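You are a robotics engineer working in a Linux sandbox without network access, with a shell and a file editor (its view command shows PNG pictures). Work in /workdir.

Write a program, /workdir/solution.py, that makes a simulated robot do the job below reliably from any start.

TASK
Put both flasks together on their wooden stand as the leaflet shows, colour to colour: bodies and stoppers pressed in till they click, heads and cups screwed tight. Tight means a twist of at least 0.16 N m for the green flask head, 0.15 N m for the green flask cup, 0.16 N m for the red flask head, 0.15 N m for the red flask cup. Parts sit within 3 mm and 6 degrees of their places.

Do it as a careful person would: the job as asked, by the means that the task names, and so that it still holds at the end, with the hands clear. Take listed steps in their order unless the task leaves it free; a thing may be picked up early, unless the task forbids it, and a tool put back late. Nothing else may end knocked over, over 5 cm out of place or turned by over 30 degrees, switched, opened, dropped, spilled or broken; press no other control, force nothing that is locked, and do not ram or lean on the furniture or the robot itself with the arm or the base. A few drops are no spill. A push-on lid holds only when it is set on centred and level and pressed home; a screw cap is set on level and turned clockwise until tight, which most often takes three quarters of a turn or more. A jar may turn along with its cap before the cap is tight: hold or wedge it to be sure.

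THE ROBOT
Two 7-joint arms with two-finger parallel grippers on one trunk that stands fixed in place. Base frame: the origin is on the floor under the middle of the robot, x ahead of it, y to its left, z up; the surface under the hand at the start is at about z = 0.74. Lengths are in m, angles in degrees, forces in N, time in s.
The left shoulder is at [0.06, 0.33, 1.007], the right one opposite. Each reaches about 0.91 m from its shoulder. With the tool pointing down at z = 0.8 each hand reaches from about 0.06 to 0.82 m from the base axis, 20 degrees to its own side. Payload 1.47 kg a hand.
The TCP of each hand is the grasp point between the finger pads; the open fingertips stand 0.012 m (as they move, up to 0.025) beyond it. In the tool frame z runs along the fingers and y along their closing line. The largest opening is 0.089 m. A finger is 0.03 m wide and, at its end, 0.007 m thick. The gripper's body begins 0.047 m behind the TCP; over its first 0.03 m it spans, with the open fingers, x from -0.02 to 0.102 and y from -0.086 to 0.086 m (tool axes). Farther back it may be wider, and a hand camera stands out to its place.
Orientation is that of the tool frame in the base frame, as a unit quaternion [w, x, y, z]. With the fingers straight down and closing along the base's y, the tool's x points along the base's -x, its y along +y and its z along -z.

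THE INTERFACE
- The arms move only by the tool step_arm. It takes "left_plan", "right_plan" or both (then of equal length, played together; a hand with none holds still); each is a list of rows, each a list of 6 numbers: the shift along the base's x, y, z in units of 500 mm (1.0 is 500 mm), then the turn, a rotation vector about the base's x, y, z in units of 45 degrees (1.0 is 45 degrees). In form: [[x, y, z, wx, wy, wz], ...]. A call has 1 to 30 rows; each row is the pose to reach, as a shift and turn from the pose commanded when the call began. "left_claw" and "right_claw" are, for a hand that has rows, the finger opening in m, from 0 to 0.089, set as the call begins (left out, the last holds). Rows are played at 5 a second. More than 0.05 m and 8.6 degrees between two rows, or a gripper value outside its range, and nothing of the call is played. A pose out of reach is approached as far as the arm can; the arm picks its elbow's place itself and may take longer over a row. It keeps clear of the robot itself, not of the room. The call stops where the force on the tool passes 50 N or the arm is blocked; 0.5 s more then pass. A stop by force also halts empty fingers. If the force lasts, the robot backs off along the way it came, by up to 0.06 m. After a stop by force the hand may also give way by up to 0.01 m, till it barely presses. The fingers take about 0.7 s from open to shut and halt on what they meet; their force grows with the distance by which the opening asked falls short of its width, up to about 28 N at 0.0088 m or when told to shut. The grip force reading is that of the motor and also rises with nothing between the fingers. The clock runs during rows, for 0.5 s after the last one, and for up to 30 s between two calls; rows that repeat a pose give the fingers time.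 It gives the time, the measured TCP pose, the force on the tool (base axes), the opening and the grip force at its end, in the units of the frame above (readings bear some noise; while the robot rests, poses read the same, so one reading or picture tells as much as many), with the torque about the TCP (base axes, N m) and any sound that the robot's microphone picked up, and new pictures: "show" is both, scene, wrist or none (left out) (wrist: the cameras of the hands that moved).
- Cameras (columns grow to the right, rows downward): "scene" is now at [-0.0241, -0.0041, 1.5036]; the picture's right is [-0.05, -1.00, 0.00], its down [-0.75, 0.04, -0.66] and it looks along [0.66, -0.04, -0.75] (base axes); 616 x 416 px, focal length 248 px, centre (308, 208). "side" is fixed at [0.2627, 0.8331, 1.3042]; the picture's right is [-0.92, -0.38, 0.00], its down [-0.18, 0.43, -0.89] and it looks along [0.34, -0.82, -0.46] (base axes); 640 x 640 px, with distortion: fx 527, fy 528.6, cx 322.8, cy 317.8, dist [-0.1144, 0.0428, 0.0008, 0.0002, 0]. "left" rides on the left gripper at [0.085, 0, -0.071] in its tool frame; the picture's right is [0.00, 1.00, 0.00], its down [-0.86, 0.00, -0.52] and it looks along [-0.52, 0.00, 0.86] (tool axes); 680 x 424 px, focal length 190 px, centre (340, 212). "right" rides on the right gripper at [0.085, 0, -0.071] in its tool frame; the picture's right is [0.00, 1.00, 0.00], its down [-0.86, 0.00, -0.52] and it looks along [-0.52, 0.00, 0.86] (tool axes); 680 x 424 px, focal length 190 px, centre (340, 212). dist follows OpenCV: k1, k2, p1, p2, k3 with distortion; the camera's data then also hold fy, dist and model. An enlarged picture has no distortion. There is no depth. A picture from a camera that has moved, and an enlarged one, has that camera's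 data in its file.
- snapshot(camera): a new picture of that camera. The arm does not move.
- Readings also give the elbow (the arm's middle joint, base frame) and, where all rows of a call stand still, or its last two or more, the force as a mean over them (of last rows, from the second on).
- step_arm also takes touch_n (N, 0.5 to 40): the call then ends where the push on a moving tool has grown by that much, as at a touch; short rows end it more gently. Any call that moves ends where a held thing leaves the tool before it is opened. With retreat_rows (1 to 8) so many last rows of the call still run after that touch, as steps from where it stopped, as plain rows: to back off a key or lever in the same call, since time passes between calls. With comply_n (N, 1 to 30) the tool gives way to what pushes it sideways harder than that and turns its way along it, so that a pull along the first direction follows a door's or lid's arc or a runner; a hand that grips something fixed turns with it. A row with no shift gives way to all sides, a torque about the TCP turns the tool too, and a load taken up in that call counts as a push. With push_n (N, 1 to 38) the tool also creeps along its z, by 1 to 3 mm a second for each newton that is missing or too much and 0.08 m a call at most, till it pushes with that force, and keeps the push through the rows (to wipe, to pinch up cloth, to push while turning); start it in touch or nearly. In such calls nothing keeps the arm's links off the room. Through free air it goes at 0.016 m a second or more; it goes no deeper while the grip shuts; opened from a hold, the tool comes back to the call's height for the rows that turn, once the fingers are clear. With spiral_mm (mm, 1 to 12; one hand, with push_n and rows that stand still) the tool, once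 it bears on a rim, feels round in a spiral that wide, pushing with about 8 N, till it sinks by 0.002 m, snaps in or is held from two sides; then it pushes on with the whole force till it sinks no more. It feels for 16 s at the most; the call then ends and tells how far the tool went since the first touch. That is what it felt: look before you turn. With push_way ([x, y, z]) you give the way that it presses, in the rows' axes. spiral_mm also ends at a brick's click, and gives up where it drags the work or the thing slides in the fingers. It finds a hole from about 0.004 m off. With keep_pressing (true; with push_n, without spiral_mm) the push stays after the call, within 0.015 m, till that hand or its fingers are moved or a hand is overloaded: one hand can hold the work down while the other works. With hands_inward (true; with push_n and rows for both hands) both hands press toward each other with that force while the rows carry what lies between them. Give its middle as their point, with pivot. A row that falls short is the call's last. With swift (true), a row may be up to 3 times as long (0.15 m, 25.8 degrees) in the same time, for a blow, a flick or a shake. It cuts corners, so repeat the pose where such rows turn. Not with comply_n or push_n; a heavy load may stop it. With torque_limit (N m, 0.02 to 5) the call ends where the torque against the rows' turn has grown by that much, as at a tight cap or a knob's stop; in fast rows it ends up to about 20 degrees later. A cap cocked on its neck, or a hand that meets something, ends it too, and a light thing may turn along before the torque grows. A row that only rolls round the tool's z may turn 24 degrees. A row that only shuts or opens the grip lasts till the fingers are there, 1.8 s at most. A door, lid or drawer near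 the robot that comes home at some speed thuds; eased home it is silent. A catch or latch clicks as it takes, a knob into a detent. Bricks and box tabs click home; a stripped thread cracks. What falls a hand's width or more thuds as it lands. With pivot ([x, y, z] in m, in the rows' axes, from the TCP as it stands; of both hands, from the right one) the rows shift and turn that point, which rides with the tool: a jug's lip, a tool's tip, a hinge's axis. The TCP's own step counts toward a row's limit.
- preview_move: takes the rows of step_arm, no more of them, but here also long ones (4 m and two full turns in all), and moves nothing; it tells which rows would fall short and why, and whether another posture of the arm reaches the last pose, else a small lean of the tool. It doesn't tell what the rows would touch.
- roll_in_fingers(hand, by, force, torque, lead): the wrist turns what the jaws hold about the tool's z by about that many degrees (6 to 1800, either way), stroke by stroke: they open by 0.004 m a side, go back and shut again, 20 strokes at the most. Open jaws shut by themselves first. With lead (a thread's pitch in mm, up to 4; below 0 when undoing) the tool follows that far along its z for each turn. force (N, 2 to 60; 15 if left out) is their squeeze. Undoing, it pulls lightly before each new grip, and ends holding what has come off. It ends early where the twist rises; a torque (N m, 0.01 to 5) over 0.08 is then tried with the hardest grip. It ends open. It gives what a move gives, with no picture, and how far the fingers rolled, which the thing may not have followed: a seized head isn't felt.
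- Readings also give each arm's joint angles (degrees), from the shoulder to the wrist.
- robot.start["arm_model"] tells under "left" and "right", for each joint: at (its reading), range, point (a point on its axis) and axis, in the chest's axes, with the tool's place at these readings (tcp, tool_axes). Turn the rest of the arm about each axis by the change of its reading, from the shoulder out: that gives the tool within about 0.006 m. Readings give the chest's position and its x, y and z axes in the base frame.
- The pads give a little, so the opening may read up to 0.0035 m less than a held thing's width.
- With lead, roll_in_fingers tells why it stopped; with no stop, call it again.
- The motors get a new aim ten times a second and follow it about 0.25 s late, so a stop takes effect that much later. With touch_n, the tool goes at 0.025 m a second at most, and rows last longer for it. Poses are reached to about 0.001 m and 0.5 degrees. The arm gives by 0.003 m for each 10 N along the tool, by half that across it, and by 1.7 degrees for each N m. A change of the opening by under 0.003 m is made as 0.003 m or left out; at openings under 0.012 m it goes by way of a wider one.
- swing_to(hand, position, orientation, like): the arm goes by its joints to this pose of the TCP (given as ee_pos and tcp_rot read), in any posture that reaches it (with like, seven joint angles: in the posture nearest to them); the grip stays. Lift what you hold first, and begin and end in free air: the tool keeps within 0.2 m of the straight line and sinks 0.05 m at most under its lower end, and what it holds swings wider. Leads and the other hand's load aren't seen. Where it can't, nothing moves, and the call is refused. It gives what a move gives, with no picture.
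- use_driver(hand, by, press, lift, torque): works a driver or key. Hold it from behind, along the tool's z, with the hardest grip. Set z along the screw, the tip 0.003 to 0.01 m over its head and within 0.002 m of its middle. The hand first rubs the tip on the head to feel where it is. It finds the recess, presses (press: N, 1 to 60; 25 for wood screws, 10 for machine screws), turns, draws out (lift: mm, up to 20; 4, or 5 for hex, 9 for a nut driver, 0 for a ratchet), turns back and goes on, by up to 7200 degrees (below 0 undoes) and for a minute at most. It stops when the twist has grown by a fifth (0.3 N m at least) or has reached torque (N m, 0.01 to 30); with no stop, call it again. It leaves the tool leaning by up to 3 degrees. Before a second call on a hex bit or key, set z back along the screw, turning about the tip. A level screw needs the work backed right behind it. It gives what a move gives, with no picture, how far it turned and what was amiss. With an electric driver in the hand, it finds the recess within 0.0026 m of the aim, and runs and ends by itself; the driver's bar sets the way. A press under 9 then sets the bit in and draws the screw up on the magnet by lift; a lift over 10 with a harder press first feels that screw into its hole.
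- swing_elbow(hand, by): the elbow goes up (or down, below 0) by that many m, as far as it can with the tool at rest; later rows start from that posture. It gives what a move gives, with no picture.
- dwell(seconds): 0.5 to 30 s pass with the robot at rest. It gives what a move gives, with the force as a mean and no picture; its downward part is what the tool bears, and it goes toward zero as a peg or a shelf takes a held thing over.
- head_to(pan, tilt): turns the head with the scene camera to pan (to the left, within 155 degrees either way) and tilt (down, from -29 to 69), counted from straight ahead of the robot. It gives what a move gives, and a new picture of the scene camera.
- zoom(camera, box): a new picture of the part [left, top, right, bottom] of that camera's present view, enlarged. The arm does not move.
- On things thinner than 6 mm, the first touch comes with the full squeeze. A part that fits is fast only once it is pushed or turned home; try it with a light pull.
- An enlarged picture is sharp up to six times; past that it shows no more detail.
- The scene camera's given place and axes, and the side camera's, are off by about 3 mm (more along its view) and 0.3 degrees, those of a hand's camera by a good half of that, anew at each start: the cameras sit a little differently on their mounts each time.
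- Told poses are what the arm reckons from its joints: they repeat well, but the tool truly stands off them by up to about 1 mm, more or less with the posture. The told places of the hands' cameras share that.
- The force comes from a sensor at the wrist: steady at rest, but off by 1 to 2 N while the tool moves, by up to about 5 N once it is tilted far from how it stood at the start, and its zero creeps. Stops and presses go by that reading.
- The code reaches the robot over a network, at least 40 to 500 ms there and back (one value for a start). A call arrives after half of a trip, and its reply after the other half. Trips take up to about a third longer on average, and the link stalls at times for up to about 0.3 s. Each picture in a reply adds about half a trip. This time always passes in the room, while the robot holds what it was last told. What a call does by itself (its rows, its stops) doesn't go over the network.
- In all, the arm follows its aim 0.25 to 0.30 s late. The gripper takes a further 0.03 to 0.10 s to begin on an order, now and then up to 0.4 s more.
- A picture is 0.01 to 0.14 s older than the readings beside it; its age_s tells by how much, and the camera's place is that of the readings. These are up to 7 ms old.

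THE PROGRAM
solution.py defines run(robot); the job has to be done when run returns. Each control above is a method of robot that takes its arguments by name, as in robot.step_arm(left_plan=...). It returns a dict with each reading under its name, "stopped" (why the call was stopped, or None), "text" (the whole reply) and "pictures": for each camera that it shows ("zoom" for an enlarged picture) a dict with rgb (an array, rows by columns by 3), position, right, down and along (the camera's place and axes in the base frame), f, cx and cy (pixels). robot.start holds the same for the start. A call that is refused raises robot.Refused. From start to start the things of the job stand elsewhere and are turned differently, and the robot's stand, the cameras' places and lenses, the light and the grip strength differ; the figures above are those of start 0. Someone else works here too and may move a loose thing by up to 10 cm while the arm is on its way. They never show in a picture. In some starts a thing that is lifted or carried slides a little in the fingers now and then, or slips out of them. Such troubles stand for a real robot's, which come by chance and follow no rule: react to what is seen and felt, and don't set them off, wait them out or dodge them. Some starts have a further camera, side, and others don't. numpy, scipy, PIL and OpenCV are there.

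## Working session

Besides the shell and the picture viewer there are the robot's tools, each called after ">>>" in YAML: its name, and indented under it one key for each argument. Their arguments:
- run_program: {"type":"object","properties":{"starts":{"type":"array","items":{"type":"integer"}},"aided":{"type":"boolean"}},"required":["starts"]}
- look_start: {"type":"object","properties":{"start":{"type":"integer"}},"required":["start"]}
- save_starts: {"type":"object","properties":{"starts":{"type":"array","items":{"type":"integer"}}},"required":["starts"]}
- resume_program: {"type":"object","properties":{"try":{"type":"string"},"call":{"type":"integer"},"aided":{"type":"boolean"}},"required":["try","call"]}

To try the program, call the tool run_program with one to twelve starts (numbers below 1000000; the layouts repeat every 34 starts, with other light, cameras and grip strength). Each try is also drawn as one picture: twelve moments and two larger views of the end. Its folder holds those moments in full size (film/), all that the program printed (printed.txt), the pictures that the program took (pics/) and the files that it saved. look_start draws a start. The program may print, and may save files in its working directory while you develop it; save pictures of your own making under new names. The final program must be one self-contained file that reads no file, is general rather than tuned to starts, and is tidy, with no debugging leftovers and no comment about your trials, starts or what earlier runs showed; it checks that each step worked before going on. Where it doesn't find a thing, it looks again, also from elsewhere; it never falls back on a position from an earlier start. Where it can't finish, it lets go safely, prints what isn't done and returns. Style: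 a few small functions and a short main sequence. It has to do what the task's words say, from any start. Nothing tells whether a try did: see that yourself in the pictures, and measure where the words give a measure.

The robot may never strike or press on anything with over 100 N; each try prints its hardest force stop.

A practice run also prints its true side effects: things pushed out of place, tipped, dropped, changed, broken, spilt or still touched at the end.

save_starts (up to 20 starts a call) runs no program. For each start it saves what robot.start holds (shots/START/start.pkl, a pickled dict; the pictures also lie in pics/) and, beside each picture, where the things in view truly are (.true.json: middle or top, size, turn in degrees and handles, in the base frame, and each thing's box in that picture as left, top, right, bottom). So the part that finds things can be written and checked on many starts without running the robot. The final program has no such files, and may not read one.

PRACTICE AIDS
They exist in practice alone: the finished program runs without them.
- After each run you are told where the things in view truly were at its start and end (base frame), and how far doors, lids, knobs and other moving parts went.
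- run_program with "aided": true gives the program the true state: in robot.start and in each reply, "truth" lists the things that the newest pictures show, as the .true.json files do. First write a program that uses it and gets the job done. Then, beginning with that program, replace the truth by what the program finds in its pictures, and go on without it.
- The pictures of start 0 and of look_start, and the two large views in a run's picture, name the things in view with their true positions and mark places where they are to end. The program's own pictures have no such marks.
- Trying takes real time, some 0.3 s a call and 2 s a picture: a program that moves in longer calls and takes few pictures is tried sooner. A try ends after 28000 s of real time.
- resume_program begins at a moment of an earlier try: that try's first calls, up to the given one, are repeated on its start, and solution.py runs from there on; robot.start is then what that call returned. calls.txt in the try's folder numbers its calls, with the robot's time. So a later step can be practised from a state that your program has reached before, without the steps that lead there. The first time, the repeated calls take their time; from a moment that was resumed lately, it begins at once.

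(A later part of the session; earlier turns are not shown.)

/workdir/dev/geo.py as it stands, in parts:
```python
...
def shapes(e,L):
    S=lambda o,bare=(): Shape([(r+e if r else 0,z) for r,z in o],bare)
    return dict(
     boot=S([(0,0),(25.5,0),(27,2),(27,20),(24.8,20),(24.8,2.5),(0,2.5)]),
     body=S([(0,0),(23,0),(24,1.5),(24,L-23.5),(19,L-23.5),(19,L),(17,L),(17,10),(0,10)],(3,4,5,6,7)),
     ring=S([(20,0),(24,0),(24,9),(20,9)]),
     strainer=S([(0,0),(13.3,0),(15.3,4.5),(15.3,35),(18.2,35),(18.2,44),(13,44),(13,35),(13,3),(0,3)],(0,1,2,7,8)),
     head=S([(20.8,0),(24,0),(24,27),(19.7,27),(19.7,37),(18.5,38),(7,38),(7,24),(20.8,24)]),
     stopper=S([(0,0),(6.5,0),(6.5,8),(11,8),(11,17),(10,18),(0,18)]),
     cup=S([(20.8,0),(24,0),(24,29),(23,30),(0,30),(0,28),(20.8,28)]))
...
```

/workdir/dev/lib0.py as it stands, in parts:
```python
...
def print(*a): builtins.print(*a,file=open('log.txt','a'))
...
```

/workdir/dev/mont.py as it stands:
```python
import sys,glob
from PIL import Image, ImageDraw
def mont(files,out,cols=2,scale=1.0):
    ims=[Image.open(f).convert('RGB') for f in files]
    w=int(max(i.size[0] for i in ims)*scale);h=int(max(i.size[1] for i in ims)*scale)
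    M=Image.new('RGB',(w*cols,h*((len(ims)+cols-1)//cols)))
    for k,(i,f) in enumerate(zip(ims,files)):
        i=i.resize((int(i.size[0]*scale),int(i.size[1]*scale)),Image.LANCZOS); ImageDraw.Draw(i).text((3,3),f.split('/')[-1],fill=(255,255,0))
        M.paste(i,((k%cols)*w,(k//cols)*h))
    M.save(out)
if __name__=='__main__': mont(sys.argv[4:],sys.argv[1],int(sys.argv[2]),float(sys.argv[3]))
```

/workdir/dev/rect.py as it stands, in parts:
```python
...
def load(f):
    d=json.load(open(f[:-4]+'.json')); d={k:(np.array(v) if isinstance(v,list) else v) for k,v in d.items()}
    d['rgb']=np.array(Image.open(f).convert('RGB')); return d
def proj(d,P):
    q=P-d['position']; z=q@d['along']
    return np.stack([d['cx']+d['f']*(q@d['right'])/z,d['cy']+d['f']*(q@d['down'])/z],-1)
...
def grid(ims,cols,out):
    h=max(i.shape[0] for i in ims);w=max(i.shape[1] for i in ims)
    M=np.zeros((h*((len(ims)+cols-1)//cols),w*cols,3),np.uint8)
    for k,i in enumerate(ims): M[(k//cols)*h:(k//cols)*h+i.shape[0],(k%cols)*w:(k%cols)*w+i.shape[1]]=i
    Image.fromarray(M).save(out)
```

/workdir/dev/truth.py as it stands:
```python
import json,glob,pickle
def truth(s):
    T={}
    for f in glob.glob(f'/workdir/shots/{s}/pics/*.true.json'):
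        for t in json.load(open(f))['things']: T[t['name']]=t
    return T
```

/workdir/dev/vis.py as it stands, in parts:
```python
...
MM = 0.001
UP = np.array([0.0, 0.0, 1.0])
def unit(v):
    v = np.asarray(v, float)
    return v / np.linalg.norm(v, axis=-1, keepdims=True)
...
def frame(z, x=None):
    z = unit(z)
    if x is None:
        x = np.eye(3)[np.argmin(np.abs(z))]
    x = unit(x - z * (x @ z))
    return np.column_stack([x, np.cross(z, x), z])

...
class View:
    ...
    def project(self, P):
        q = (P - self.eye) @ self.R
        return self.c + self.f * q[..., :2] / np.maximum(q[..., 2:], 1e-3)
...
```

View /workdir/pics/m.png

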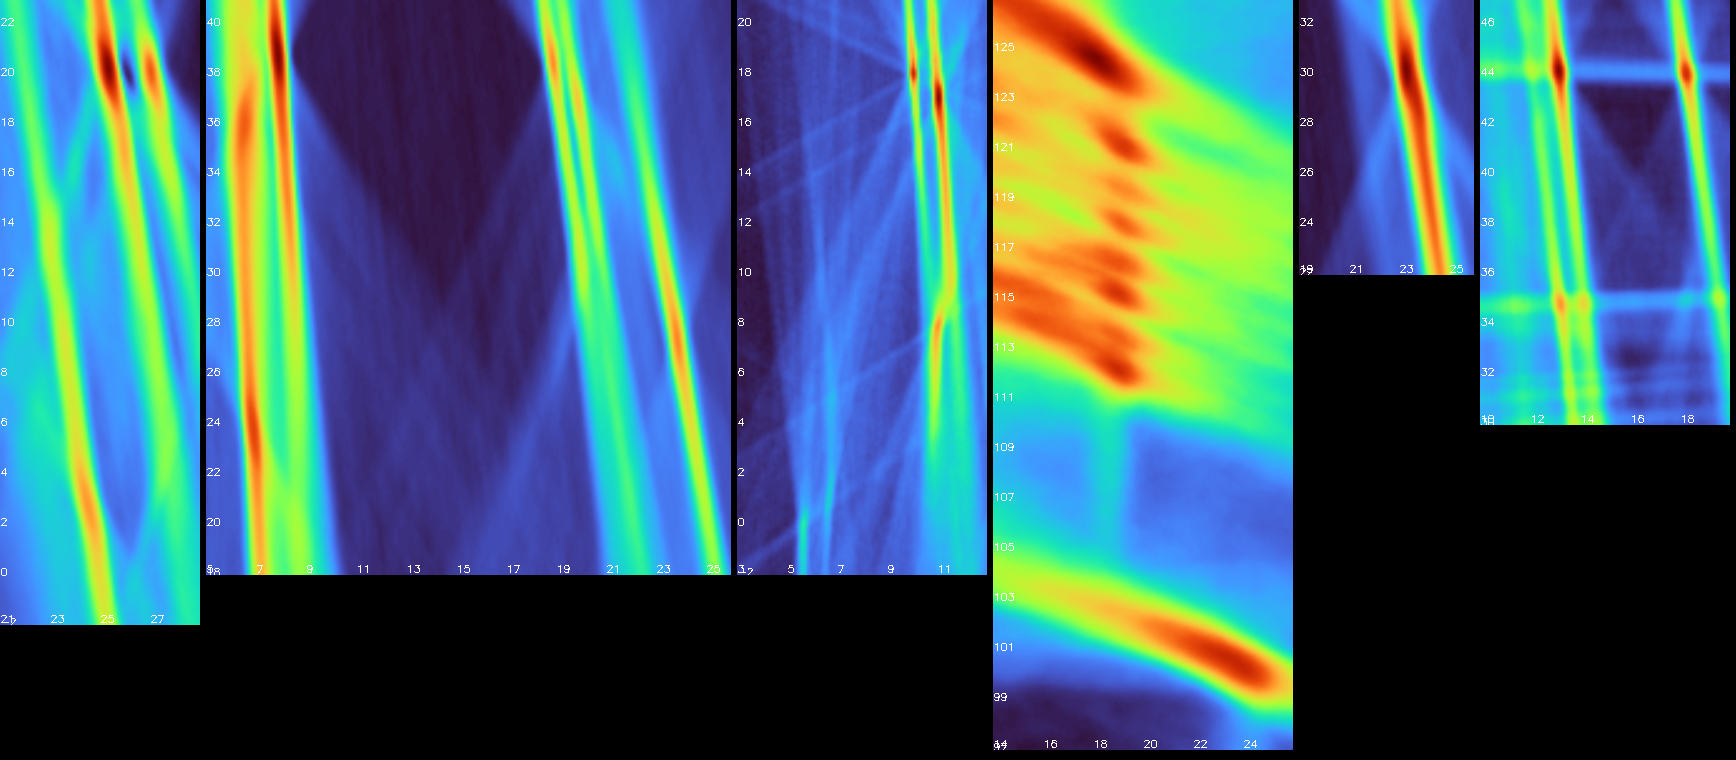

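```bash
cd /workdir && cat > /tmp/c5.py <<'E'
import sys,pickle,copy; sys.path.insert(0,'/workdir/dev')
from geo import *; from rect import grid
def mask(rgb,c):
    g=np.log(cv2.GaussianBlur(rgb.astype(np.float32),(0,0),0.8)+8); rg,gb=g[...,0]-g[...,1],g[...,1]-g[...,2]
    return (rg-0.6*gb>0.35) if c=='red' else (-rg>0.2)&(gb>0.08)
ims=[]
for h,sg,c,r0 in (('left',1,'green',20),('right',-1,'red',23)):
  rr=np.arange(17,40,.1); zz=np.arange(-4,11,.1); A=0
  for s in (17,26,13,9):
    D=pickle.load(open(f'runs/017_start{s}/close.pkl','rb')); C=np.array(D[0]['truth']['flask stand']['centre'])+[0,0.06*sg,0.003]
    for d in D:
        if d['hand']!=h or d['name']!='disc': continue
        v=View(d['pic']); m=mask(v.rgb,c).astype(np.uint8); n,lab,st,ce=cv2.connectedComponentsWithStats(m); u=v.project(C); k=lab[int(u[1]),int(u[0])]
        if k==0: continue
        ct=max(cv2.findContours((lab==k).astype(np.uint8),0,1)[0],key=len)[:,0]; ray=np.c_[(ct-v.c)/v.f,np.ones(len(ct))]@v.R.T; X=v.eye+ray*((C[2]-v.eye[2])/ray[:,2:])
        x=np.linalg.lstsq(np.c_[2*X[:,:2],np.ones(len(X))],(X[:,:2]**2).sum(1),rcond=None)[0]; R=np.sqrt(x[2]+x[0]**2+x[1]**2); print(h,s,round(R*1e3,2),end='; ')
        p=np.r_[x[:2],C[2]]
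        ang=np.arange(72)*np.pi/36; o=np.c_[np.cos(ang),np.sin(ang),0*ang]; tg=np.cross(UP,o)
        X=p+o[None,None]*(rr*MM)[None,:,None,None]+UP*(zz*MM)[:,None,None,None]
        uv=v.project(X); T=unit(v.project(X+1e-4*tg)-uv); n=np.stack([T[...,1],-T[...,0]],-1)
        u=uv.reshape(len(zz),-1,2).astype(np.float32); tt=cv2.remap(v.tensor,u[...,0],u[...,1],cv2.INTER_LINEAR).reshape(uv.shape)
        g=np.sqrt(np.maximum(tt[...,0]*(n[...,0]**2-n[...,1]**2)+tt[...,1]*2*n[...,0]*n[...,1],0)); A=A+(g/(g+0.04)).mean(-1)
  A=(A-A.min())/np.ptp(A); mx=(A==cv2.dilate(A,np.ones((7,7))))&(A>0.3)
  print('\n',c,sorted([(round(float(A[a,b]),2),round(float(rr[b]),1),round(float(zz[a]),1)) for a,b in zip(*np.nonzero(mx))],reverse=True)[:8])
F=pickle.load(open('/tmp/F.pkl','rb'))
for c in('green','red'):
    for s,i,t,sc,P,pic in F[c,'ring'][:4]:
        D=pickle.load(open(f'runs/017_start{s}/close.pkl','rb')); yaw=np.radians(D[i]['truth'][c+' carry ring']['yaw']); v=View(pic)
        R=frame(P.R[:,2],np.array([np.cos(yaw),np.sin(yaw),0])); X,Y=np.meshgrid(np.arange(-32,50,.25),np.arange(-32,32,.25))
        uv=v.project(P.p+(X[...,None]*R[:,0]+Y[...,None]*R[:,1]+9*R[:,2])*MM).astype(np.float32); im=cv2.remap(v.rgb,uv[...,0],uv[...,1],1)
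        for x in range(-30,50,10): im[::4,(x+32)*4]=255
        for y in range(-30,32,10): im[(y+32)*4,::4]=255
        ims.append(im)
grid(ims,4,'pics/m.png')
E
python3 /tmp/c5.py; grep -rh -A6 -i "preview" runs/*/printed.txt runs/*/log.txt 2>/dev/null | head -30
```

```text
left 17 20.0; left 17 20.03; left 17 19.94; left 17 20.01; left 17 19.98; left 17 20.02; left 26 20.09; left 26 20.08; left 26 19.96; left 26 20.1; left 26 20.07; left 26 20.09; left 13 19.73; left 13 19.73; left 13 19.74; left 13 19.78; left 13 19.82; left 13 19.73; left 9 19.88; left 9 19.91; left 9 19.83; left 9 19.85; left 9 19.88; left 9 19.88; 
 green [(1.0, 20.1, 0.1), (0.92, 29.2, 6.9), (0.73, 27.5, 0.5), (0.64, 33.2, 7.0), (0.45, 30.1, -4.0), (0.41, 27.0, 10.5), (0.38, 33.2, 0.2), (0.37, 32.1, -4.0)]
right 17 22.85; right 17 22.86; right 17 22.89; right 17 22.85; right 17 22.83; right 17 22.8; right 26 23.03; right 26 23.04; right 26 23.02; right 26 23.09; right 26 23.04; right 26 23.08; right 13 22.83; right 13 22.83; right 13 22.85; right 13 22.87; right 13 22.87; right 13 22.88; right 9 22.84; right 9 22.86; right 9 22.86; right 9 22.85; right 9 22.8; right 9 22.87; 
 red [(1.0, 32.0, 6.9), (0.85, 22.9, 0.0), (0.81, 30.3, 0.4), (0.66, 36.0, 6.7), (0.47, 33.0, -4.0), (0.43, 29.6, 10.7), (0.4, 36.0, 0.3), (0.4, 34.9, -4.0)]
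```

View /workdir/pics/m.png

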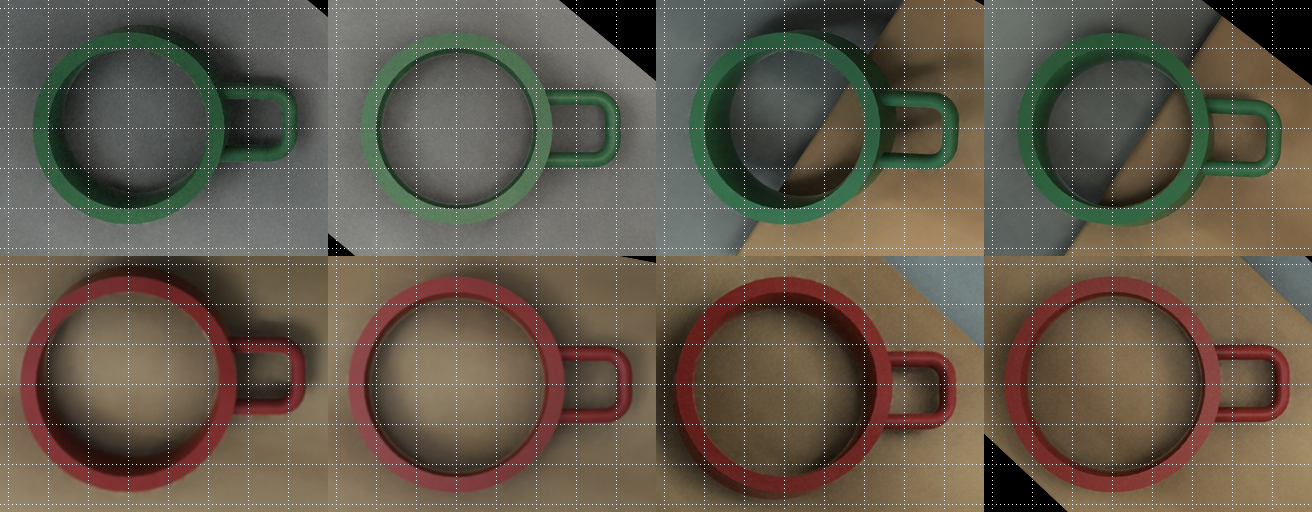

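```bash
cd /workdir && python3 -c "
import sys,pickle,numpy as np; sys.path.insert(0,'dev')
from truth import truth
for s in range(34):
    T=truth(s); st=pickle.load(open(f'shots/{s}/start.pkl','rb')); P=np.array([t['centre'] for n,t in T.items() if 'stand' not in n and 'board' not in n]); C=np.array(T['flask stand']['centre'])
    print(s,len(P),C[:2],T['flask stand']['yaw'],np.round(C-T['flask kit board']['centre'],3)[:2],'rel',(P-C).min(0)[:2].round(2),(P-C).max(0)[:2].round(2),np.round(st['left_ee_pos'],2),np.round(st['right_ee_pos'],2))
"; ls shots/2/pics
```

```text
0 14 [ 0.603 -0.09 ] -90.0 [0. 0.] rel [-0.14 -0.39] [0.12 0.48] [0.45 0.09 1.04] [ 0.44 -0.36  1.04]
1 14 [0.603 0.01 ] -90.0 [0. 0.] rel [-0.24 -0.36] [0.14 0.47] [0.37 0.13 1.09] [ 0.42 -0.2   1.03]
2 14 [0.603 0.01 ] -90.0 [0. 0.] rel [-0.2  -0.36] [0.12 0.38] [0.33 0.62 1.09] [ 0.37 -0.14  1.1 ]
3 14 [ 0.653 -0.09 ] -90.0 [0. 0.] rel [-0.15 -0.4 ] [0.15 0.41] [0.56 0.03 1.02] [ 0.39 -0.25  1.07]
4 14 [ 0.603 -0.09 ] -90.0 [0. 0.] rel [-0.2 -0.4] [0.14 0.38] [0.39 0.07 1.08] [ 0.41 -0.35  1.05]
5 14 [ 0.603 -0.04 ] -90.0 [0. 0.] rel [-0.24 -0.35] [0.13 0.5 ] [0.43 0.18 1.06] [ 0.26 -0.55  1.03]
6 14 [ 0.603 -0.04 ] -90.0 [0. 0.] rel [-0.2  -0.38] [0.14 0.43] [0.44 0.15 1.05] [ 0.4  -0.23  1.04]
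7 14 [ 0.603 -0.09 ] -90.0 [0. 0.] rel [-0.15 -0.37] [0.14 0.42] [0.46 0.06 1.  ] [ 0.47 -0.36  1.03]
8 14 [0.603 0.01 ] -90.0 [0. 0.] rel [-0.2  -0.39] [0.12 0.37] [0.44 0.14 1.  ] [ 0.41 -0.21  1.03]
9 14 [0.603 0.06 ] -90.0 [0. 0.] rel [-0.22 -0.44] [0.14 0.39] [0.49 0.21 0.99] [ 0.42 -0.19  1.02]
10 14 [ 0.603 -0.04 ] -90.0 [0. 0.] rel [-0.3  -0.35] [0.11 0.38] [0.44 0.15 1.  ] [ 0.44 -0.16  1.01]
11 14 [0.653 0.01 ] -90.0 [0. 0.] rel [-0.25 -0.4 ] [0.13 0.48] [0.44 0.15 1.03] [ 0.44 -0.15  1.  ]
12 14 [ 0.603 -0.09 ] -90.0 [0. 0.] rel [-0.22 -0.45] [0.12 0.44] [0.45 0.09 0.99] [ 0.36 -0.29  1.1 ]
13 14 [0.603 0.06 ] -90.0 [0. 0.] rel [-0.3  -0.38] [0.17 0.47] [0.41 0.21 1.06] [ 0.37 -0.12  1.08]
14 14 [ 0.653 -0.09 ] -90.0 [0. 0.] rel [-0.2  -0.36] [0.13 0.4 ] [0.44 0.15 1.  ] [ 0.4  -0.23  1.06]
15 14 [0.603 0.01 ] -90.0 [0. 0.] rel [-0.16 -0.36] [0.12 0.43] [0.42 0.18 1.07] [ 0.44 -0.14  1.01]
16 14 [ 0.603 -0.14 ] -90.0 [0. 0.] rel [-0.18 -0.45] [0.14 0.39] [ 0.46 -0.02  1.05] [ 0.43 -0.47  1.01]
17 14 [0.603 0.06 ] -90.0 [0. 0.] rel [-0.2  -0.34] [0.15 0.46] [0.37 0.14 1.08] [ 0.42 -0.19  1.06]
18 14 [ 0.603 -0.04 ] -90.0 [0. 0.] rel [-0.26 -0.29] [0.15 0.35] [0.42 0.2  1.06] [ 0.43 -0.18  1.06]
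19 14 [0.653 0.11 ] -90.0 [0. 0.] rel [-0.24 -0.41] [0.15 0.45] [0.43 0.26 0.99] [ 0.44 -0.14  1.04]
20 14 [0.603 0.06 ] -90.0 [0. 0.] rel [-0.16 -0.37] [0.13 0.47] [0.35 0.61 1.02] [ 0.42 -0.19  1.03]
21 14 [ 0.603 -0.04 ] -90.0 [0. 0.] rel [-0.16 -0.38] [0.12 0.38] [0.43 0.16 1.06] [ 0.41 -0.21  1.06]
22 14 [0.603 0.06 ] -90.0 [0. 0.] rel [-0.15 -0.35] [0.14 0.38] [0.43 0.17 1.05] [ 0.43 -0.17  1.03]
23 14 [ 0.603 -0.04 ] -90.0 [0. 0.] rel [-0.28 -0.44] [0.15 0.39] [0.44 0.13 1.02] [ 0.36 -0.16  1.09]
24 14 [0.603 0.16 ] -90.0 [0. 0.] rel [-0.23 -0.45] [0.13 0.44] [0.56 0.32 1.03] [ 0.44 -0.14  1.04]
25 14 [0.603 0.01 ] -90.0 [0. 0.] rel [-0.23 -0.37] [0.14 0.37] [0.56 0.23 1.  ] [ 0.44 -0.15  1.04]
26 14 [0.603 0.06 ] -90.0 [0. 0.] rel [-0.24 -0.4 ] [0.13 0.44] [0.48 0.23 1.  ] [ 0.45 -0.12  1.  ]
27 14 [ 0.603 -0.04 ] -90.0 [0. 0.] rel [-0.12 -0.39] [0.13 0.44] [0.44 0.16 1.02] [ 0.48 -0.23  0.99]
000_left.json
000_left.png
000_left.true.json
000_right.json
000_right.png
000_right.true.json
000_scene.json
000_scene.png
000_scene.true.json
000_side.json
000_side.png
000_side.true.jsonTraceback (most recent call last):
  File "<string>", line 6, in <module>
    print(s,len(P),C[:2],T['flask stand']['yaw'],np.round(C-T['flask kit board']['centre'],3)[:2],'rel',(P-C).min(0)[:2].round(2),(P-C).max(0)[:2].round(2),np.round(st['left_ee_pos'],2),np.round(st['right_ee_pos'],2))
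                                                            ~^^^^^^^^^^^^^^^^^^^
KeyError: 'flask kit board'
```

```bash
cd /workdir && python3 -c "
import sys,pickle,numpy as np; sys.path.insert(0,'dev')
from truth import truth
for s in range(28,34):
    T=truth(s); st=pickle.load(open(f'shots/{s}/start.pkl','rb')); P=np.array([t['centre'] for n,t in T.items() if 'stand' not in n and 'board' not in n]); C=np.array(T['flask stand']['centre'])
    print(s,len(P),C[:2],T['flask stand']['yaw'],'rel',(P-C).min(0)[:2].round(2),(P-C).max(0)[:2].round(2),np.round(st['left_ee_pos'],2),np.round(st['right_ee_pos'],2))
"; python3 dev/mont.py pics/m.png 2 1.2 shots/24/pics/000_scene.png shots/24/pics/000_right.png shots/28/pics/000_scene.png shots/2/pics/000_side.png
```

```text
28 15 [0.653 0.01 ] -90.0 rel [-0.14 -0.38] [0.22 0.87] [0.45 0.67 1.04] [ 0.41 -0.21  1.02]
29 14 [ 0.653 -0.14 ] -90.0 rel [-0.15 -0.37] [0.11 0.48] [0.46 0.02 1.  ] [ 0.45 -0.35  1.01]
30 14 [ 0.653 -0.09 ] -90.0 rel [-0.24 -0.34] [0.15 0.44] [0.38 0.07 1.05] [ 0.42 -0.35  1.08]
31 14 [0.603 0.01 ] -90.0 rel [-0.25 -0.29] [0.17 0.39] [0.46 0.27 1.04] [ 0.42 -0.18  1.02]
32 14 [ 0.653 -0.09 ] -90.0 rel [-0.19 -0.38] [0.13 0.34] [0.44 0.14 1.05] [ 0.43 -0.18  1.06]
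33 14 [ 0.603 -0.04 ] -90.0 rel [-0.17 -0.39] [0.15 0.46] [0.45 0.12 1.04] [ 0.36 -0.14  1.08]
```

View /workdir/pics/m.png

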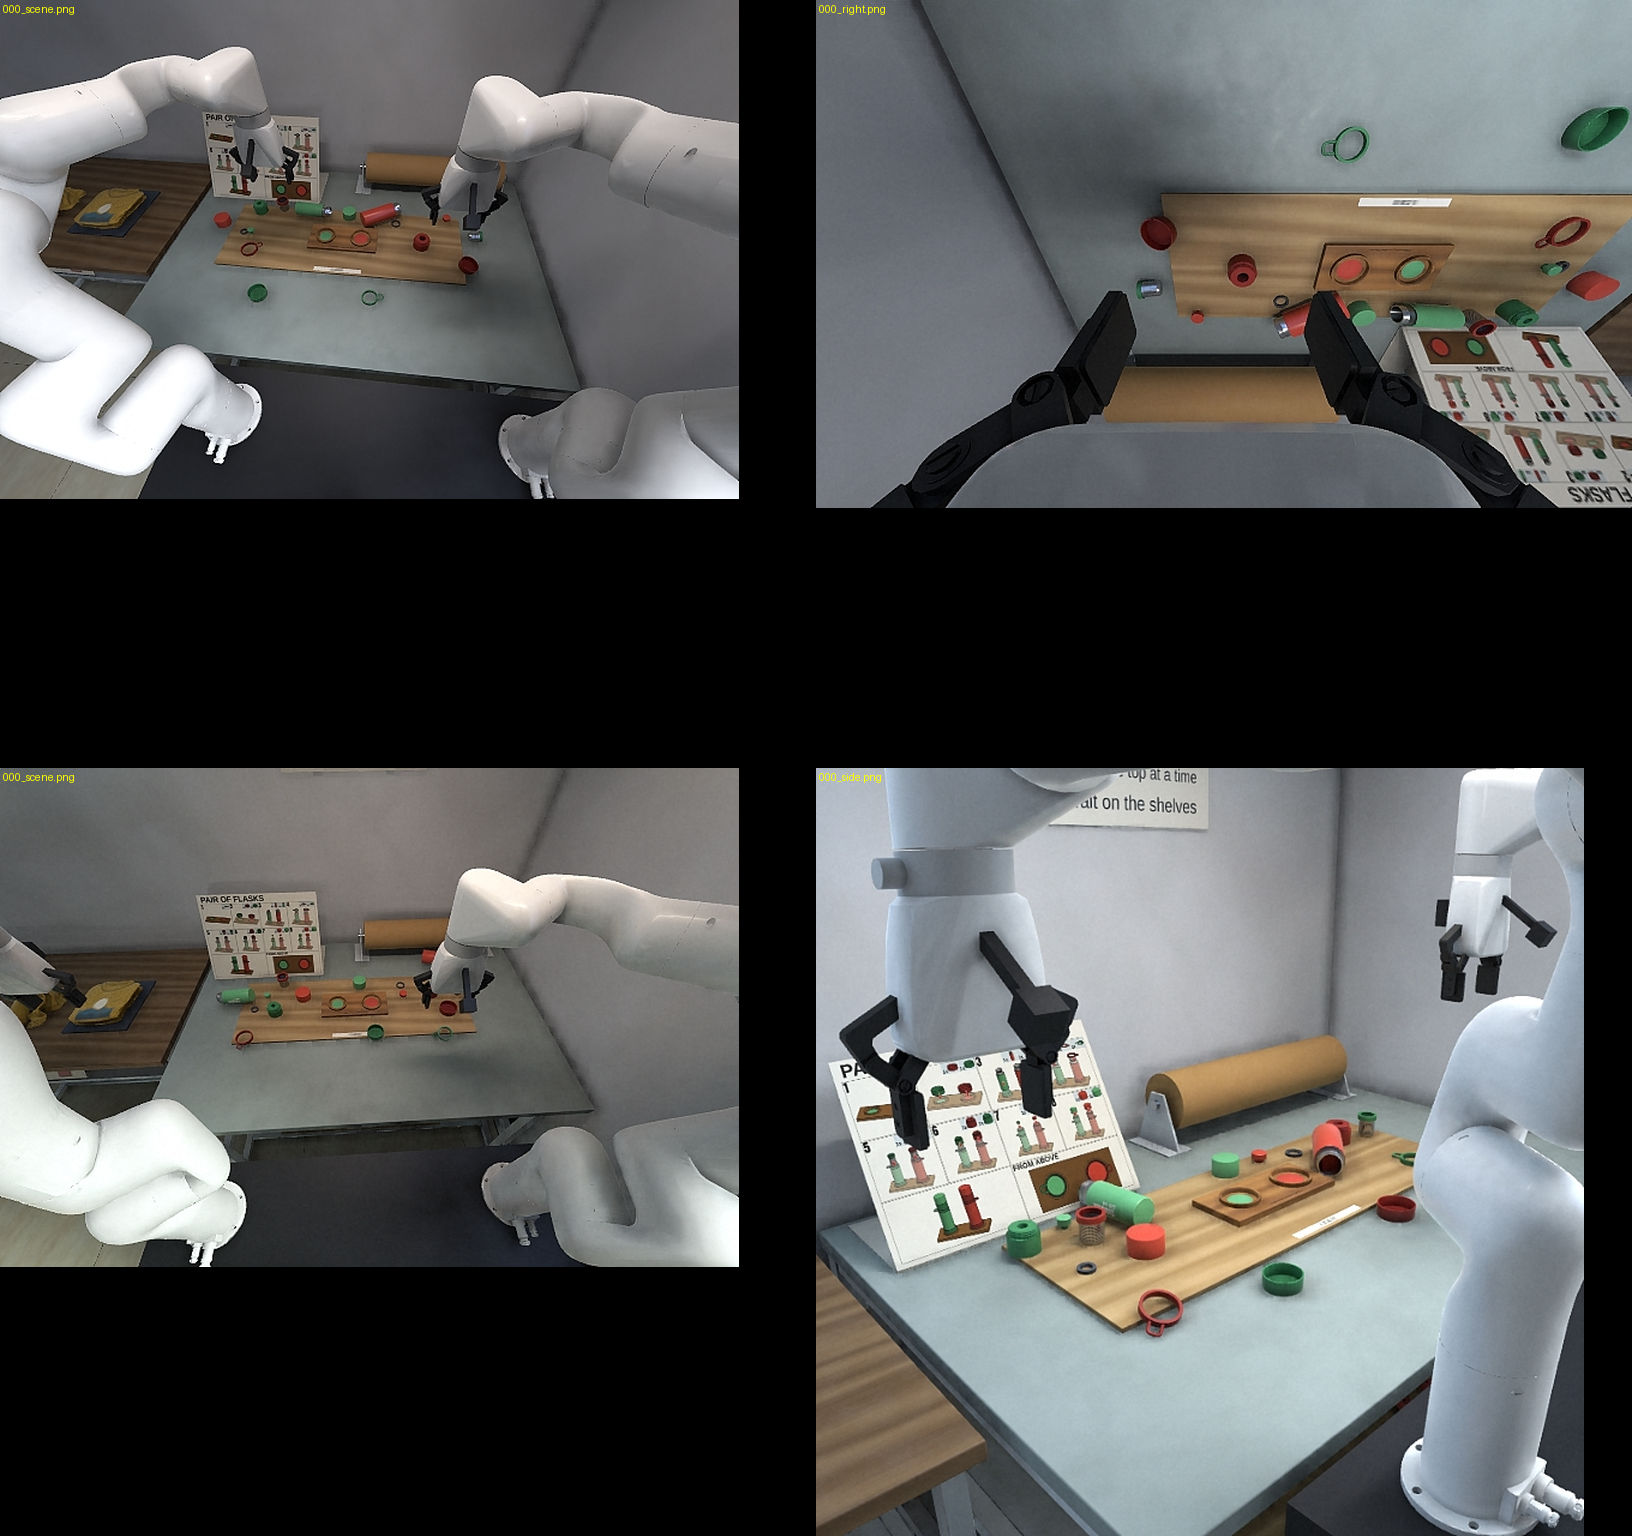

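```bash
mkdir -p /workdir/src && cd /workdir/src && cat > a_geometry.py <<'E'
"""Puts the green and the red flask together on their stand, in the order of the leaflet.

Each part is a turned solid of known outline. It is found by its colour and measured by fitting that outline to
the edges in a wrist picture. A part that lies on its side or out of reach is first stood up on a free spot. It is
then gripped along its axis, lined up with its seat in one picture, set in by touch and pressed or screwed home.
Poses are 4 x 4 matrices in the base frame; a part's origin is the middle of its foot, its z runs up its axis.
"""
from copy import copy
from itertools import product

import cv2
import numpy as np
from scipy.spatial.transform import Rotation

MM = 0.001
X, Y, Z = np.eye(3)
TABLE, BOARD, STAND = 0.740, 0.749, 0.761
SIDES = {'green': 1, 'red': -1}
STEPS = ('boot', 'body', 'ring', 'strainer', 'head', 'stopper', 'cup')


class Trouble(Exception):
    """A step did not go as it should."""


# ---------------------------------------------------------------- poses

def norm(v):
    return np.linalg.norm(v, axis=-1)


def unit(v):
    return v / np.maximum(norm(v), 1e-12)[..., None]


def shift(v):
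    pose = np.tile(np.eye(4), np.shape(v)[:-1] + (1, 1))
    pose[..., :3, 3] = v
    return pose


def turn(axis, degrees=1.0):
    """The turn about a unit axis or, without an angle, by a rotation vector in degrees."""
    vector = np.multiply(axis, np.asarray(degrees)[..., None])
    pose = shift(0 * vector)
    pose[..., :3, :3] = Rotation.from_rotvec(vector, degrees=True).as_matrix()
    return pose


def rotation_vector(pose):
    return Rotation.from_matrix(pose[..., :3, :3]).as_rotvec(degrees=True)


def angle(a, b):
    return np.degrees(np.arctan2(norm(np.cross(a, b)), np.sum(a * b, axis=-1)))


def swing(a, b):
    """The shortest turn that takes direction a to direction b."""
    return turn(unit(np.cross(a, b) + 1e-9 * Y), angle(a, b))


def about(point, rotation):
    return shift(point) @ rotation @ shift(-point)


def heading(v):
    return np.degrees(np.arctan2(v[..., 1], v[..., 0]))


def wrap(degrees):
    return (degrees + 180) % 360 - 180


def carry(pose, points):
    return points @ np.swapaxes(pose[..., :3, :3], -1, -2) + pose[..., None, :3, 3]


def circle(count):
    return turn(Z, np.arange(count) * 360 / count)[:, :3, 0]


inv = np.linalg.inv


# ---------------------------------------------------------------- solids

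class Box:
    def __init__(self, low, high, pose=np.eye(4)):
        self.half = np.abs(np.subtract(high, low)) * MM / 2
        self.pose = pose @ shift(np.add(high, low) * MM / 2)

    def distance(self, points):
        beyond = np.abs((points - self.pose[:3, 3]) @ self.pose[:3, :3]) - self.half
        return norm(np.maximum(beyond, 0)) + np.minimum(beyond.max(-1), 0)

    def cast(self, eye, rays):
        """How many ray lengths from the eye each ray meets the box."""
        eye, rays = (eye - self.pose[:3, 3]) @ self.pose[:3, :3], rays @ self.pose[:3, :3] + 1e-12
        enter, leave = [((side * np.sign(rays) * self.half - eye) / rays) for side in (-1, 1)]
        enter, leave = enter.max(-1), leave.min(-1)
        return np.where((enter < leave) & (enter > 0), enter, np.inf)

    def skin(self):
        spacing = np.clip(self.half.max() / 2, 8 * MM, 18 * MM)
        grid = np.array(list(product(*[np.linspace(-1, 1, int(2 * h / spacing) + 2) for h in self.half])))
        return carry(self.pose, grid[np.abs(grid).max(1) == 1] * self.half)


class Shape:
    """A turned solid, given by the corners (radius, height; mm) of its section, anticlockwise.

    `bare` numbers the sides that aren't in the flask's colour, `rests` gives the tilts at which it lies still.
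    """

    def __init__(self, corners, wider, bare=(), rests=(0, 90, 180)):
        self.start = np.array([(r + wider if r else 0, z) for r, z in corners]) * MM
        self.end = np.roll(self.start, -1, axis=0)
        self.painted = ~np.isin(np.arange(len(corners)), bare)
        self.radius, self.height = self.start.max(0)
        self.rests = rests
        self.drums = [(max(r0, r1), z0, z1) for (r0, z0), (r1, z1) in zip(self.start, self.end) if z1 > z0]
        normals = unit(self.end - self.start)[:, ::-1] * (1, -1)
        rims = []
        for (r, z), (out, up) in zip(self.start, normals + np.roll(normals, 1, axis=0)):
            if r:
                spokes = circle(max(32, int(r / 0.4 / MM)))
                rims.append(np.stack([spokes * r + z * Z, np.cross(Z, spokes), spokes * out + up * Z]))
        self.rims = np.concatenate(rims, axis=1)
        self.skin = np.concatenate([circle(16) * r + z * Z for r, z0, z1 in self.drums
                                    for z in np.linspace(z0, z1, int((z1 - z0) / 12 / MM) + 2)])

    def contours(self, eye):
        """Points, tangents and outward directions along every rim and along the flanks as seen from the eye."""
        lines, away = [self.rims], norm(eye[:2])
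        for (r, z0, z1), side in product(self.drums, (-1, 1)):
            if z1 - z0 > 5 * MM and away > r:
                out = turn(Z, heading(eye) + side * np.degrees(np.arccos(r / away)))[:3, 0]
                points = out * r + np.arange(z0 + 1.5 * MM, z1 - MM, 2.5 * MM)[:, None] * Z
                lines.append(np.stack(np.broadcast_arrays(points, Z, out)))
        return np.concatenate(lines, axis=1)

    def cast(self, eye, rays):
        """For each ray and each side, how many ray lengths from the eye they meet."""
        (r0, z0), (dr, dz) = self.start.T, (self.end - self.start).T
        flat = dz == 0
        slope = dr / np.where(flat, 1, dz)
        level, rise = r0 + slope * (eye[2] - z0), rays[..., 2:]
        a, b, c = np.sum(rays[..., :2] ** 2, -1, keepdims=True), rays[..., :2] @ eye[:2, None], eye[:2] @ eye[:2]
        qa, qb, qc = a - (slope * rise) ** 2, b - level * slope * rise, c - level ** 2
        with np.errstate(all='ignore'):
            t = np.where(flat, (z0 - eye[2]) / rise, (-qb - np.sign(dz) * np.sqrt(qb * qb - qa * qc)) / qa)
            along = np.where(flat, (np.sqrt(a * t * t + 2 * b * t + c) - r0) / dr, (eye[2] + t * rise - z0) / dz)
            return np.where((along >= 0) & (along <= 1) & (t > 0), t, np.inf)


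def flask_shapes(wider, length):
    neck = length - 24
    return {
        'seat': Shape([(0, -0.1), (33.1, -0.1), (33.1, 7), (29.1, 7), (27.5, 0), (20, 0), (0, 0)], wider,
                      bare=range(5), rests=(0,)),
        'boot': Shape([(0, 0), (25.5, 0), (27, 2), (27, 20), (25.3, 20), (24.5, 2.6), (0, 2.6)], wider),
        'body': Shape([(0, 0), (23, 0), (24, 1.5), (24, neck), (18.3, neck), (18.3, neck + 11), (19.1, neck + 12),
                       (19.1, length - 2), (18, length), (16.3, length), (16.3, 10), (0, 10)], wider,
                      bare=range(4, 11)),
        'ring': Shape([(20, 0), (24, 0), (24, 9), (20, 9)], wider, rests=(0,)),
        'strainer': Shape([(0, 0), (13.3, 0), (15.3, 4.5), (15.3, 35), (18.2, 35), (18.2, 44), (13.1, 44),
                           (13.1, 35), (13.1, 3), (0, 3)], wider, bare=(0, 1, 2, 7, 8), rests=(0, 84, 180)),
        'head': Shape([(20.8, 0), (24, 0), (24, 27), (19.8, 27), (19.8, 36.7), (18.8, 38), (7.8, 38), (6.8, 24),
                       (20.8, 24)], wider),
        'stopper': Shape([(0, 0), (5.6, 0), (6.6, 2), (6.6, 8), (11, 8), (11, 17), (10, 18), (0, 18)], wider,
                         rests=(0, 57, 90, 180)),
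        'cup': Shape([(20.8, 0), (24, 0), (24, 29), (23.1, 30), (0, 30), (0, 28), (20.8, 28)], wider),
    }


SHAPES = {'green': flask_shapes(0, 124), 'red': flask_shapes(3, 142)}


class Part:
    """A flask's part, or its seat on the stand. A ring's x points along its loop."""

    def __init__(self, colour, kind, pose=None):
        self.colour, self.kind, self.pose, self.shape = colour, kind, pose, SHAPES[colour][kind]

    def __str__(self):
        return f'{self.colour} {self.kind}'

    def at(self, pose):
        return Part(self.colour, self.kind, pose)

    @property
    def foot(self):
        return self.pose[:3, 3]

    @property
    def axis(self):
        return self.pose[:3, 2]

    @property
    def middle(self):
        return self.foot + self.axis * self.shape.height / 2

    @property
    def tilt(self):
        return angle(self.axis, Z)

    def loop(self):
        rim = self.shape.radius / MM
        return [Box((rim - 2, -10, 2.5), (rim + 18, 10, 6.5), self.pose)] if self.kind == 'ring' else []

    def skin(self):
        return np.concatenate([carry(self.pose, self.shape.skin)] + [box.skin() for box in self.loop()])

    def distance(self, points):
        local = (points - self.foot) @ self.pose[:3, :3]
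        radius, gaps = norm(local[..., :2]), [box.distance(points) for box in self.loop()]
        for r, z0, z1 in self.shape.drums:
            out, up = radius - r, np.maximum(z0 - local[..., 2], local[..., 2] - z1)
            gaps.append(np.hypot(np.maximum(out, 0), np.maximum(up, 0)) + np.minimum(np.maximum(out, up), 0))
        return np.min(gaps, axis=0)

    def hits(self, eye, rays):
        return self.shape.cast((eye - self.foot) @ self.pose[:3, :3], rays @ self.pose[:3, :3])

    def cast(self, eye, rays):
        return self.hits(eye, rays).min(-1)


E
cat > b_vision.py <<'E'
# ---------------------------------------------------------------- vision

class View:
    """A picture with its camera, its colour masks (-1 to 1) and its edges. `screens` stand in the view."""

    def __init__(self, picture, mount=np.eye(4), screens=()):
        axes = np.column_stack([picture[name] for name in ('right', 'down', 'along')])
        self.pose = shift(picture['position']) @ turn(rotation_vector(axes)) @ mount
        self.eye, self.screens = self.pose[:3, 3], list(screens)
        self.focal, self.centre = picture['f'], np.array([picture['cx'], picture['cy']]) - 0.5
        self.size = np.array(picture['rgb'].shape[1::-1])
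        log = cv2.GaussianBlur(np.log(picture['rgb'].astype(np.float32) + 15), (0, 0), 0.8)
        red, green, blue = cv2.split(log)
        self.paint = {'red': np.clip((red - 1.6 * green + 0.6 * blue - 0.27) / 0.1, -1, 1),
                      'green': np.clip((green - 0.65 * red - 0.35 * blue - 0.16) / 0.06, -1, 1)}
        log += log - log.mean(2, keepdims=True)
        across, down = cv2.Sobel(log, -1, 1, 0) / 8, cv2.Sobel(log, -1, 0, 1) / 8
        self.tensor = np.dstack([(across ** 2 - down ** 2).mean(2), (2 * across * down).mean(2)])

    def project(self, points):
        local = (points - self.eye) @ self.pose[:3, :3]
        return self.centre + self.focal * local[..., :2] / np.maximum(local[..., 2:], MM)

    def point(self, pixel, height):
        ray = self.pose[:3, :3] @ np.append((pixel - self.centre) / self.focal, 1)
        return self.eye + ray * (height - self.eye[2]) / min(ray[2], -0.05)

    def shows(self, points, things):
        pixels = self.project(points)
        seen = np.all((pixels > 2) & (pixels < self.size - 3), axis=-1)
        for thing in self.screens + things:
            seen &= thing.cast(self.eye, points - self.eye) > 1
        return seen

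    def near(self, things, point, radius):
        """Those of the things that may overlap, in the picture, a ball about the point."""
        ray, own = unit(point - self.eye), radius / norm(point - self.eye)
        return [t for t in things if norm(unit(t.middle - self.eye) - ray) < own + size(t) / norm(t.middle - self.eye)]

    def colour(self, colour, points, others):
        """The colour mask along the rays to the points; 0 where that tells nothing about what is there."""
        known = self.shows(points, [other for other in others if other.colour != colour])
        for other in others:
            if other.colour == colour:
                known &= np.isinf(other.cast(self.eye, points - self.eye))
        return sample(self.paint[colour], self.project(points)) * known

    def edges(self, pixels, normals, reach):
        """Offsets and strengths (0 to 1) of the edges that cross each normal within `reach` pixels."""
        offsets = np.arange(-reach - 1.0, reach + 2)
        tensor = sample(self.tensor, pixels[:, None] + normals[:, None] * offsets[:, None])
        nx, ny = normals.T[..., None]
        slope = np.sqrt(np.maximum(tensor[..., 0] * (nx * nx - ny * ny) + tensor[..., 1] * 2 * nx * ny, 0))
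        before, here, after = slope[:, :-2], slope[:, 1:-1], slope[:, 2:]
        peak = (here > before) & (here >= after)
        exact = offsets[1:-1] + peak * (after - before) / (2 * np.abs(2 * here - before - after) + 1e-9)
        return exact, peak * here ** 2 / (here ** 2 + 0.02 ** 2)

    def blobs(self, colour):
        """The place and the radius of each patch of the colour, taken to lie on the table."""
        _, _, stats, centres = cv2.connectedComponentsWithStats(np.uint8(self.paint[colour] > 0))
        for (_, _, width, height, area), centre in zip(stats[1:], centres[1:]):
            place = self.point(centre, STAND)
            pixel = (place - self.eye) @ self.pose[:3, 2] / self.focal
            if area * pixel ** 2 > (11 * MM) ** 2:
                yield place, min(np.hypot(width, height) * pixel / 2, 0.12)


def sample(image, pixels):
    return cv2.remap(image, pixels.astype(np.float32), None, cv2.INTER_LINEAR)


def size(part):
    return np.hypot(part.shape.radius, part.shape.height / 2)


def outline(part, view, others):
    """The part's visible contour points, their pixels and their normals in the picture."""
    points, tangents, outward = part.shape.contours((view.eye - part.foot) @ part.pose[:3, :3]) @ part.pose[:3, :3].T
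    points = points + part.foot
    seen = view.shows(points + 0.15 * MM * outward, [part] + others)
    pixels = view.project(points[seen])
    along = unit(view.project(points[seen] + 0.1 * MM * tangents[seen]) - pixels)
    return points[seen], pixels, along[:, ::-1] * (1, -1)


def fit(part, view, others, play, reach=3 * MM):
    """Moves the part onto the picture's edges; returns how well each contour point is borne out (0 to 1).

    `play` is how far off it may be: sideways and in height (mm), and in tilt (degrees).
    """
    stiffness = np.diag(1 / np.square([play[0] * MM, play[0] * MM, play[1] * MM, play[2], play[2]]))
    others, moved = view.near(others, part.middle, size(part)), np.zeros(5)
    for width in np.geomspace(reach, 0.3 * MM, 5):
        points, pixels, normals = outline(part, view, others)
        if len(points) < 12:
            return np.zeros(1)
        hinges = part.pose[:3, :2].T
        motions = [X, Y, Z] + [np.radians(np.cross(hinge, points - part.middle)) for hinge in hinges]
        slopes = np.column_stack([np.sum((view.project(points + 1e-5 * m) - pixels) * normals, 1) / 1e-5
                                  for m in motions])
        sigma = max(width * view.focal / ((part.middle - view.eye) @ view.pose[:3, 2]), 0.6)
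        offsets, strengths = view.edges(pixels, normals, int(2.5 * sigma) + 1)
        step = np.zeros(5)
        for _ in range(6):
            support = strengths * np.exp(-0.5 * ((offsets - (slopes @ step)[:, None]) / sigma) ** 2)
            weights = support / (support.sum(1, keepdims=True) + 0.3) / (3 * sigma) ** 2
            step = np.linalg.solve(stiffness + slopes.T @ (slopes * weights.sum(1, keepdims=True)),
                                   slopes.T @ (weights * offsets).sum(1) - stiffness @ moved)
        moved += step
        part.pose = shift(step[:3]) @ about(part.middle, turn(step[3:] @ hinges)) @ part.pose
    return support.max(1)


class Patch:
    """The colour mask round a place, on a grid that faces the camera, for trying silhouettes against it."""

    def __init__(self, part, view, others, slack):
        self.step, self.eye, self.centre = size(part) / 24, view.eye, part.middle
        self.slack = int(slack / self.step)
        self.axes = swing(Z, unit(self.centre - self.eye))[:3, :2].T
        ticks = np.arange(-30 - self.slack, 31 + self.slack) * self.step
        points = self.centre + np.stack(np.meshgrid(ticks, ticks), -1) @ self.axes
        self.rays = (points - self.eye)[self.slack:self.slack + 61, self.slack:self.slack + 61]
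        self.mask = view.colour(part.colour, points, view.near(others, self.centre, ticks[-1]))

    def match(self, part):
        """How well the part's silhouette fits at best (1: coloured inside, plain around), and the part moved there."""
        hits = part.hits(self.eye, self.rays)
        inside = np.float32(np.isfinite(hits.min(-1)) & part.shape.painted[hits.argmin(-1)])
        around = cv2.dilate(inside, np.ones((5, 5))) - inside
        template = (inside / (inside.sum() + 1) - around / (around.sum() + 1)) / 2
        _, score, _, best = cv2.minMaxLoc(cv2.matchTemplate(self.mask, template, cv2.TM_CCORR))
        return score, part.at(shift(np.subtract(best, self.slack) * self.step @ self.axes) @ part.pose)


def attitudes(part):
    """The ways in which the part may rest: flat, propped on an edge, on its side or upside down."""
    tilts = part.shape.rests + ((18,) if part.kind in ('boot', 'ring', 'head', 'cup') else ())
    for tilt in tilts:
        count = 1 if tilt % 180 == 0 else 6 if tilt < 30 else 24 if part.kind == 'body' else 12
        for yaw in np.arange(count) * 360 / count:
            yield shift(part.middle) @ turn(Z, yaw) @ turn(Y, tilt) @ shift(-Z * part.shape.height / 2)


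def rating(part, view, others, support):
    """About 1 for a part that is where, and what, it is taken to be."""
    return 0.6 * Patch(part, view, others, 0).match(part)[0] + 0.6 * support.mean()


def aim_ring(ring, view, others):
    """Turns the ring's x onto its loop; says whether the loop was seen."""
    rim, yaws = ring.shape.radius / MM, np.arange(360)
    wire = [(rim + out, side * 8, 4.5) for out in range(3, 14, 2) for side in (-1, 1)]
    wire += [(rim + 15.5, across, 4.5) for across in range(-6, 7, 2)]
    points = carry(ring.pose @ turn(Z, yaws), np.array(wire) * MM)
    scores = np.maximum(view.colour(ring.colour, points, [ring] + view.near(others, ring.middle, 0.045)), 0).mean(1)
    offsets = wrap(yaws - scores.argmax())
    weights = np.maximum(scores - 0.7 * scores.max(), 0) * (np.abs(offsets) < 10)
    if scores.max() > 0.3:
        ring.pose = ring.pose @ turn(Z, scores.argmax() + np.average(offsets, weights=weights))
    return scores.max() > 0.3


E
cat > /tmp/p1.py <<'E'
import sys,pickle,time; sys.path.insert(0,'/workdir/dev')
exec(open('/workdir/src/a_geometry.py').read()+open('/workdir/src/b_vision.py').read())
from rect import grid
ims=[]
for s in (35,37,38,41,43,46):
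    D=pickle.load(open(f'/workdir/runs/009_start{s}/survey.pkl','rb'))
    if s==35: print(D.keys() if isinstance(D,dict) else type(D),[(h,round(p['f']),np.round(p['position'],2).tolist()) for h,p,_ in D['pics']])
    for i in (1,5):
        pic=D['pics'][i][1]; v=View(pic); m=np.dstack([v.paint['red'],v.paint['green'],0*v.paint['red']-1])
        ims+= [pic['rgb'][::2,::2],np.uint8((m+1)*127)[::2,::2]]
grid(ims,4,'/workdir/pics/m.png')
E
python3 /tmp/p1.py
```

```text
dict_keys(['pics', 'truth']) [('left', 570, [0.55, 0.45, 1.2]), ('left', 570, [0.55, 0.45, 1.2]), ('right', 570, [0.55, -0.45, 1.2]), ('right', 570, [0.55, -0.45, 1.2]), ('left', 570, [0.55, 0.15, 1.2]), ('left', 570, [0.55, 0.15, 1.2]), ('left', 190, [0.55, 0.15, 1.2]), ('right', 570, [0.55, -0.15, 1.2]), ('right', 570, [0.55, -0.15, 1.2]), ('right', 190, [0.55, -0.15, 1.2])]
```

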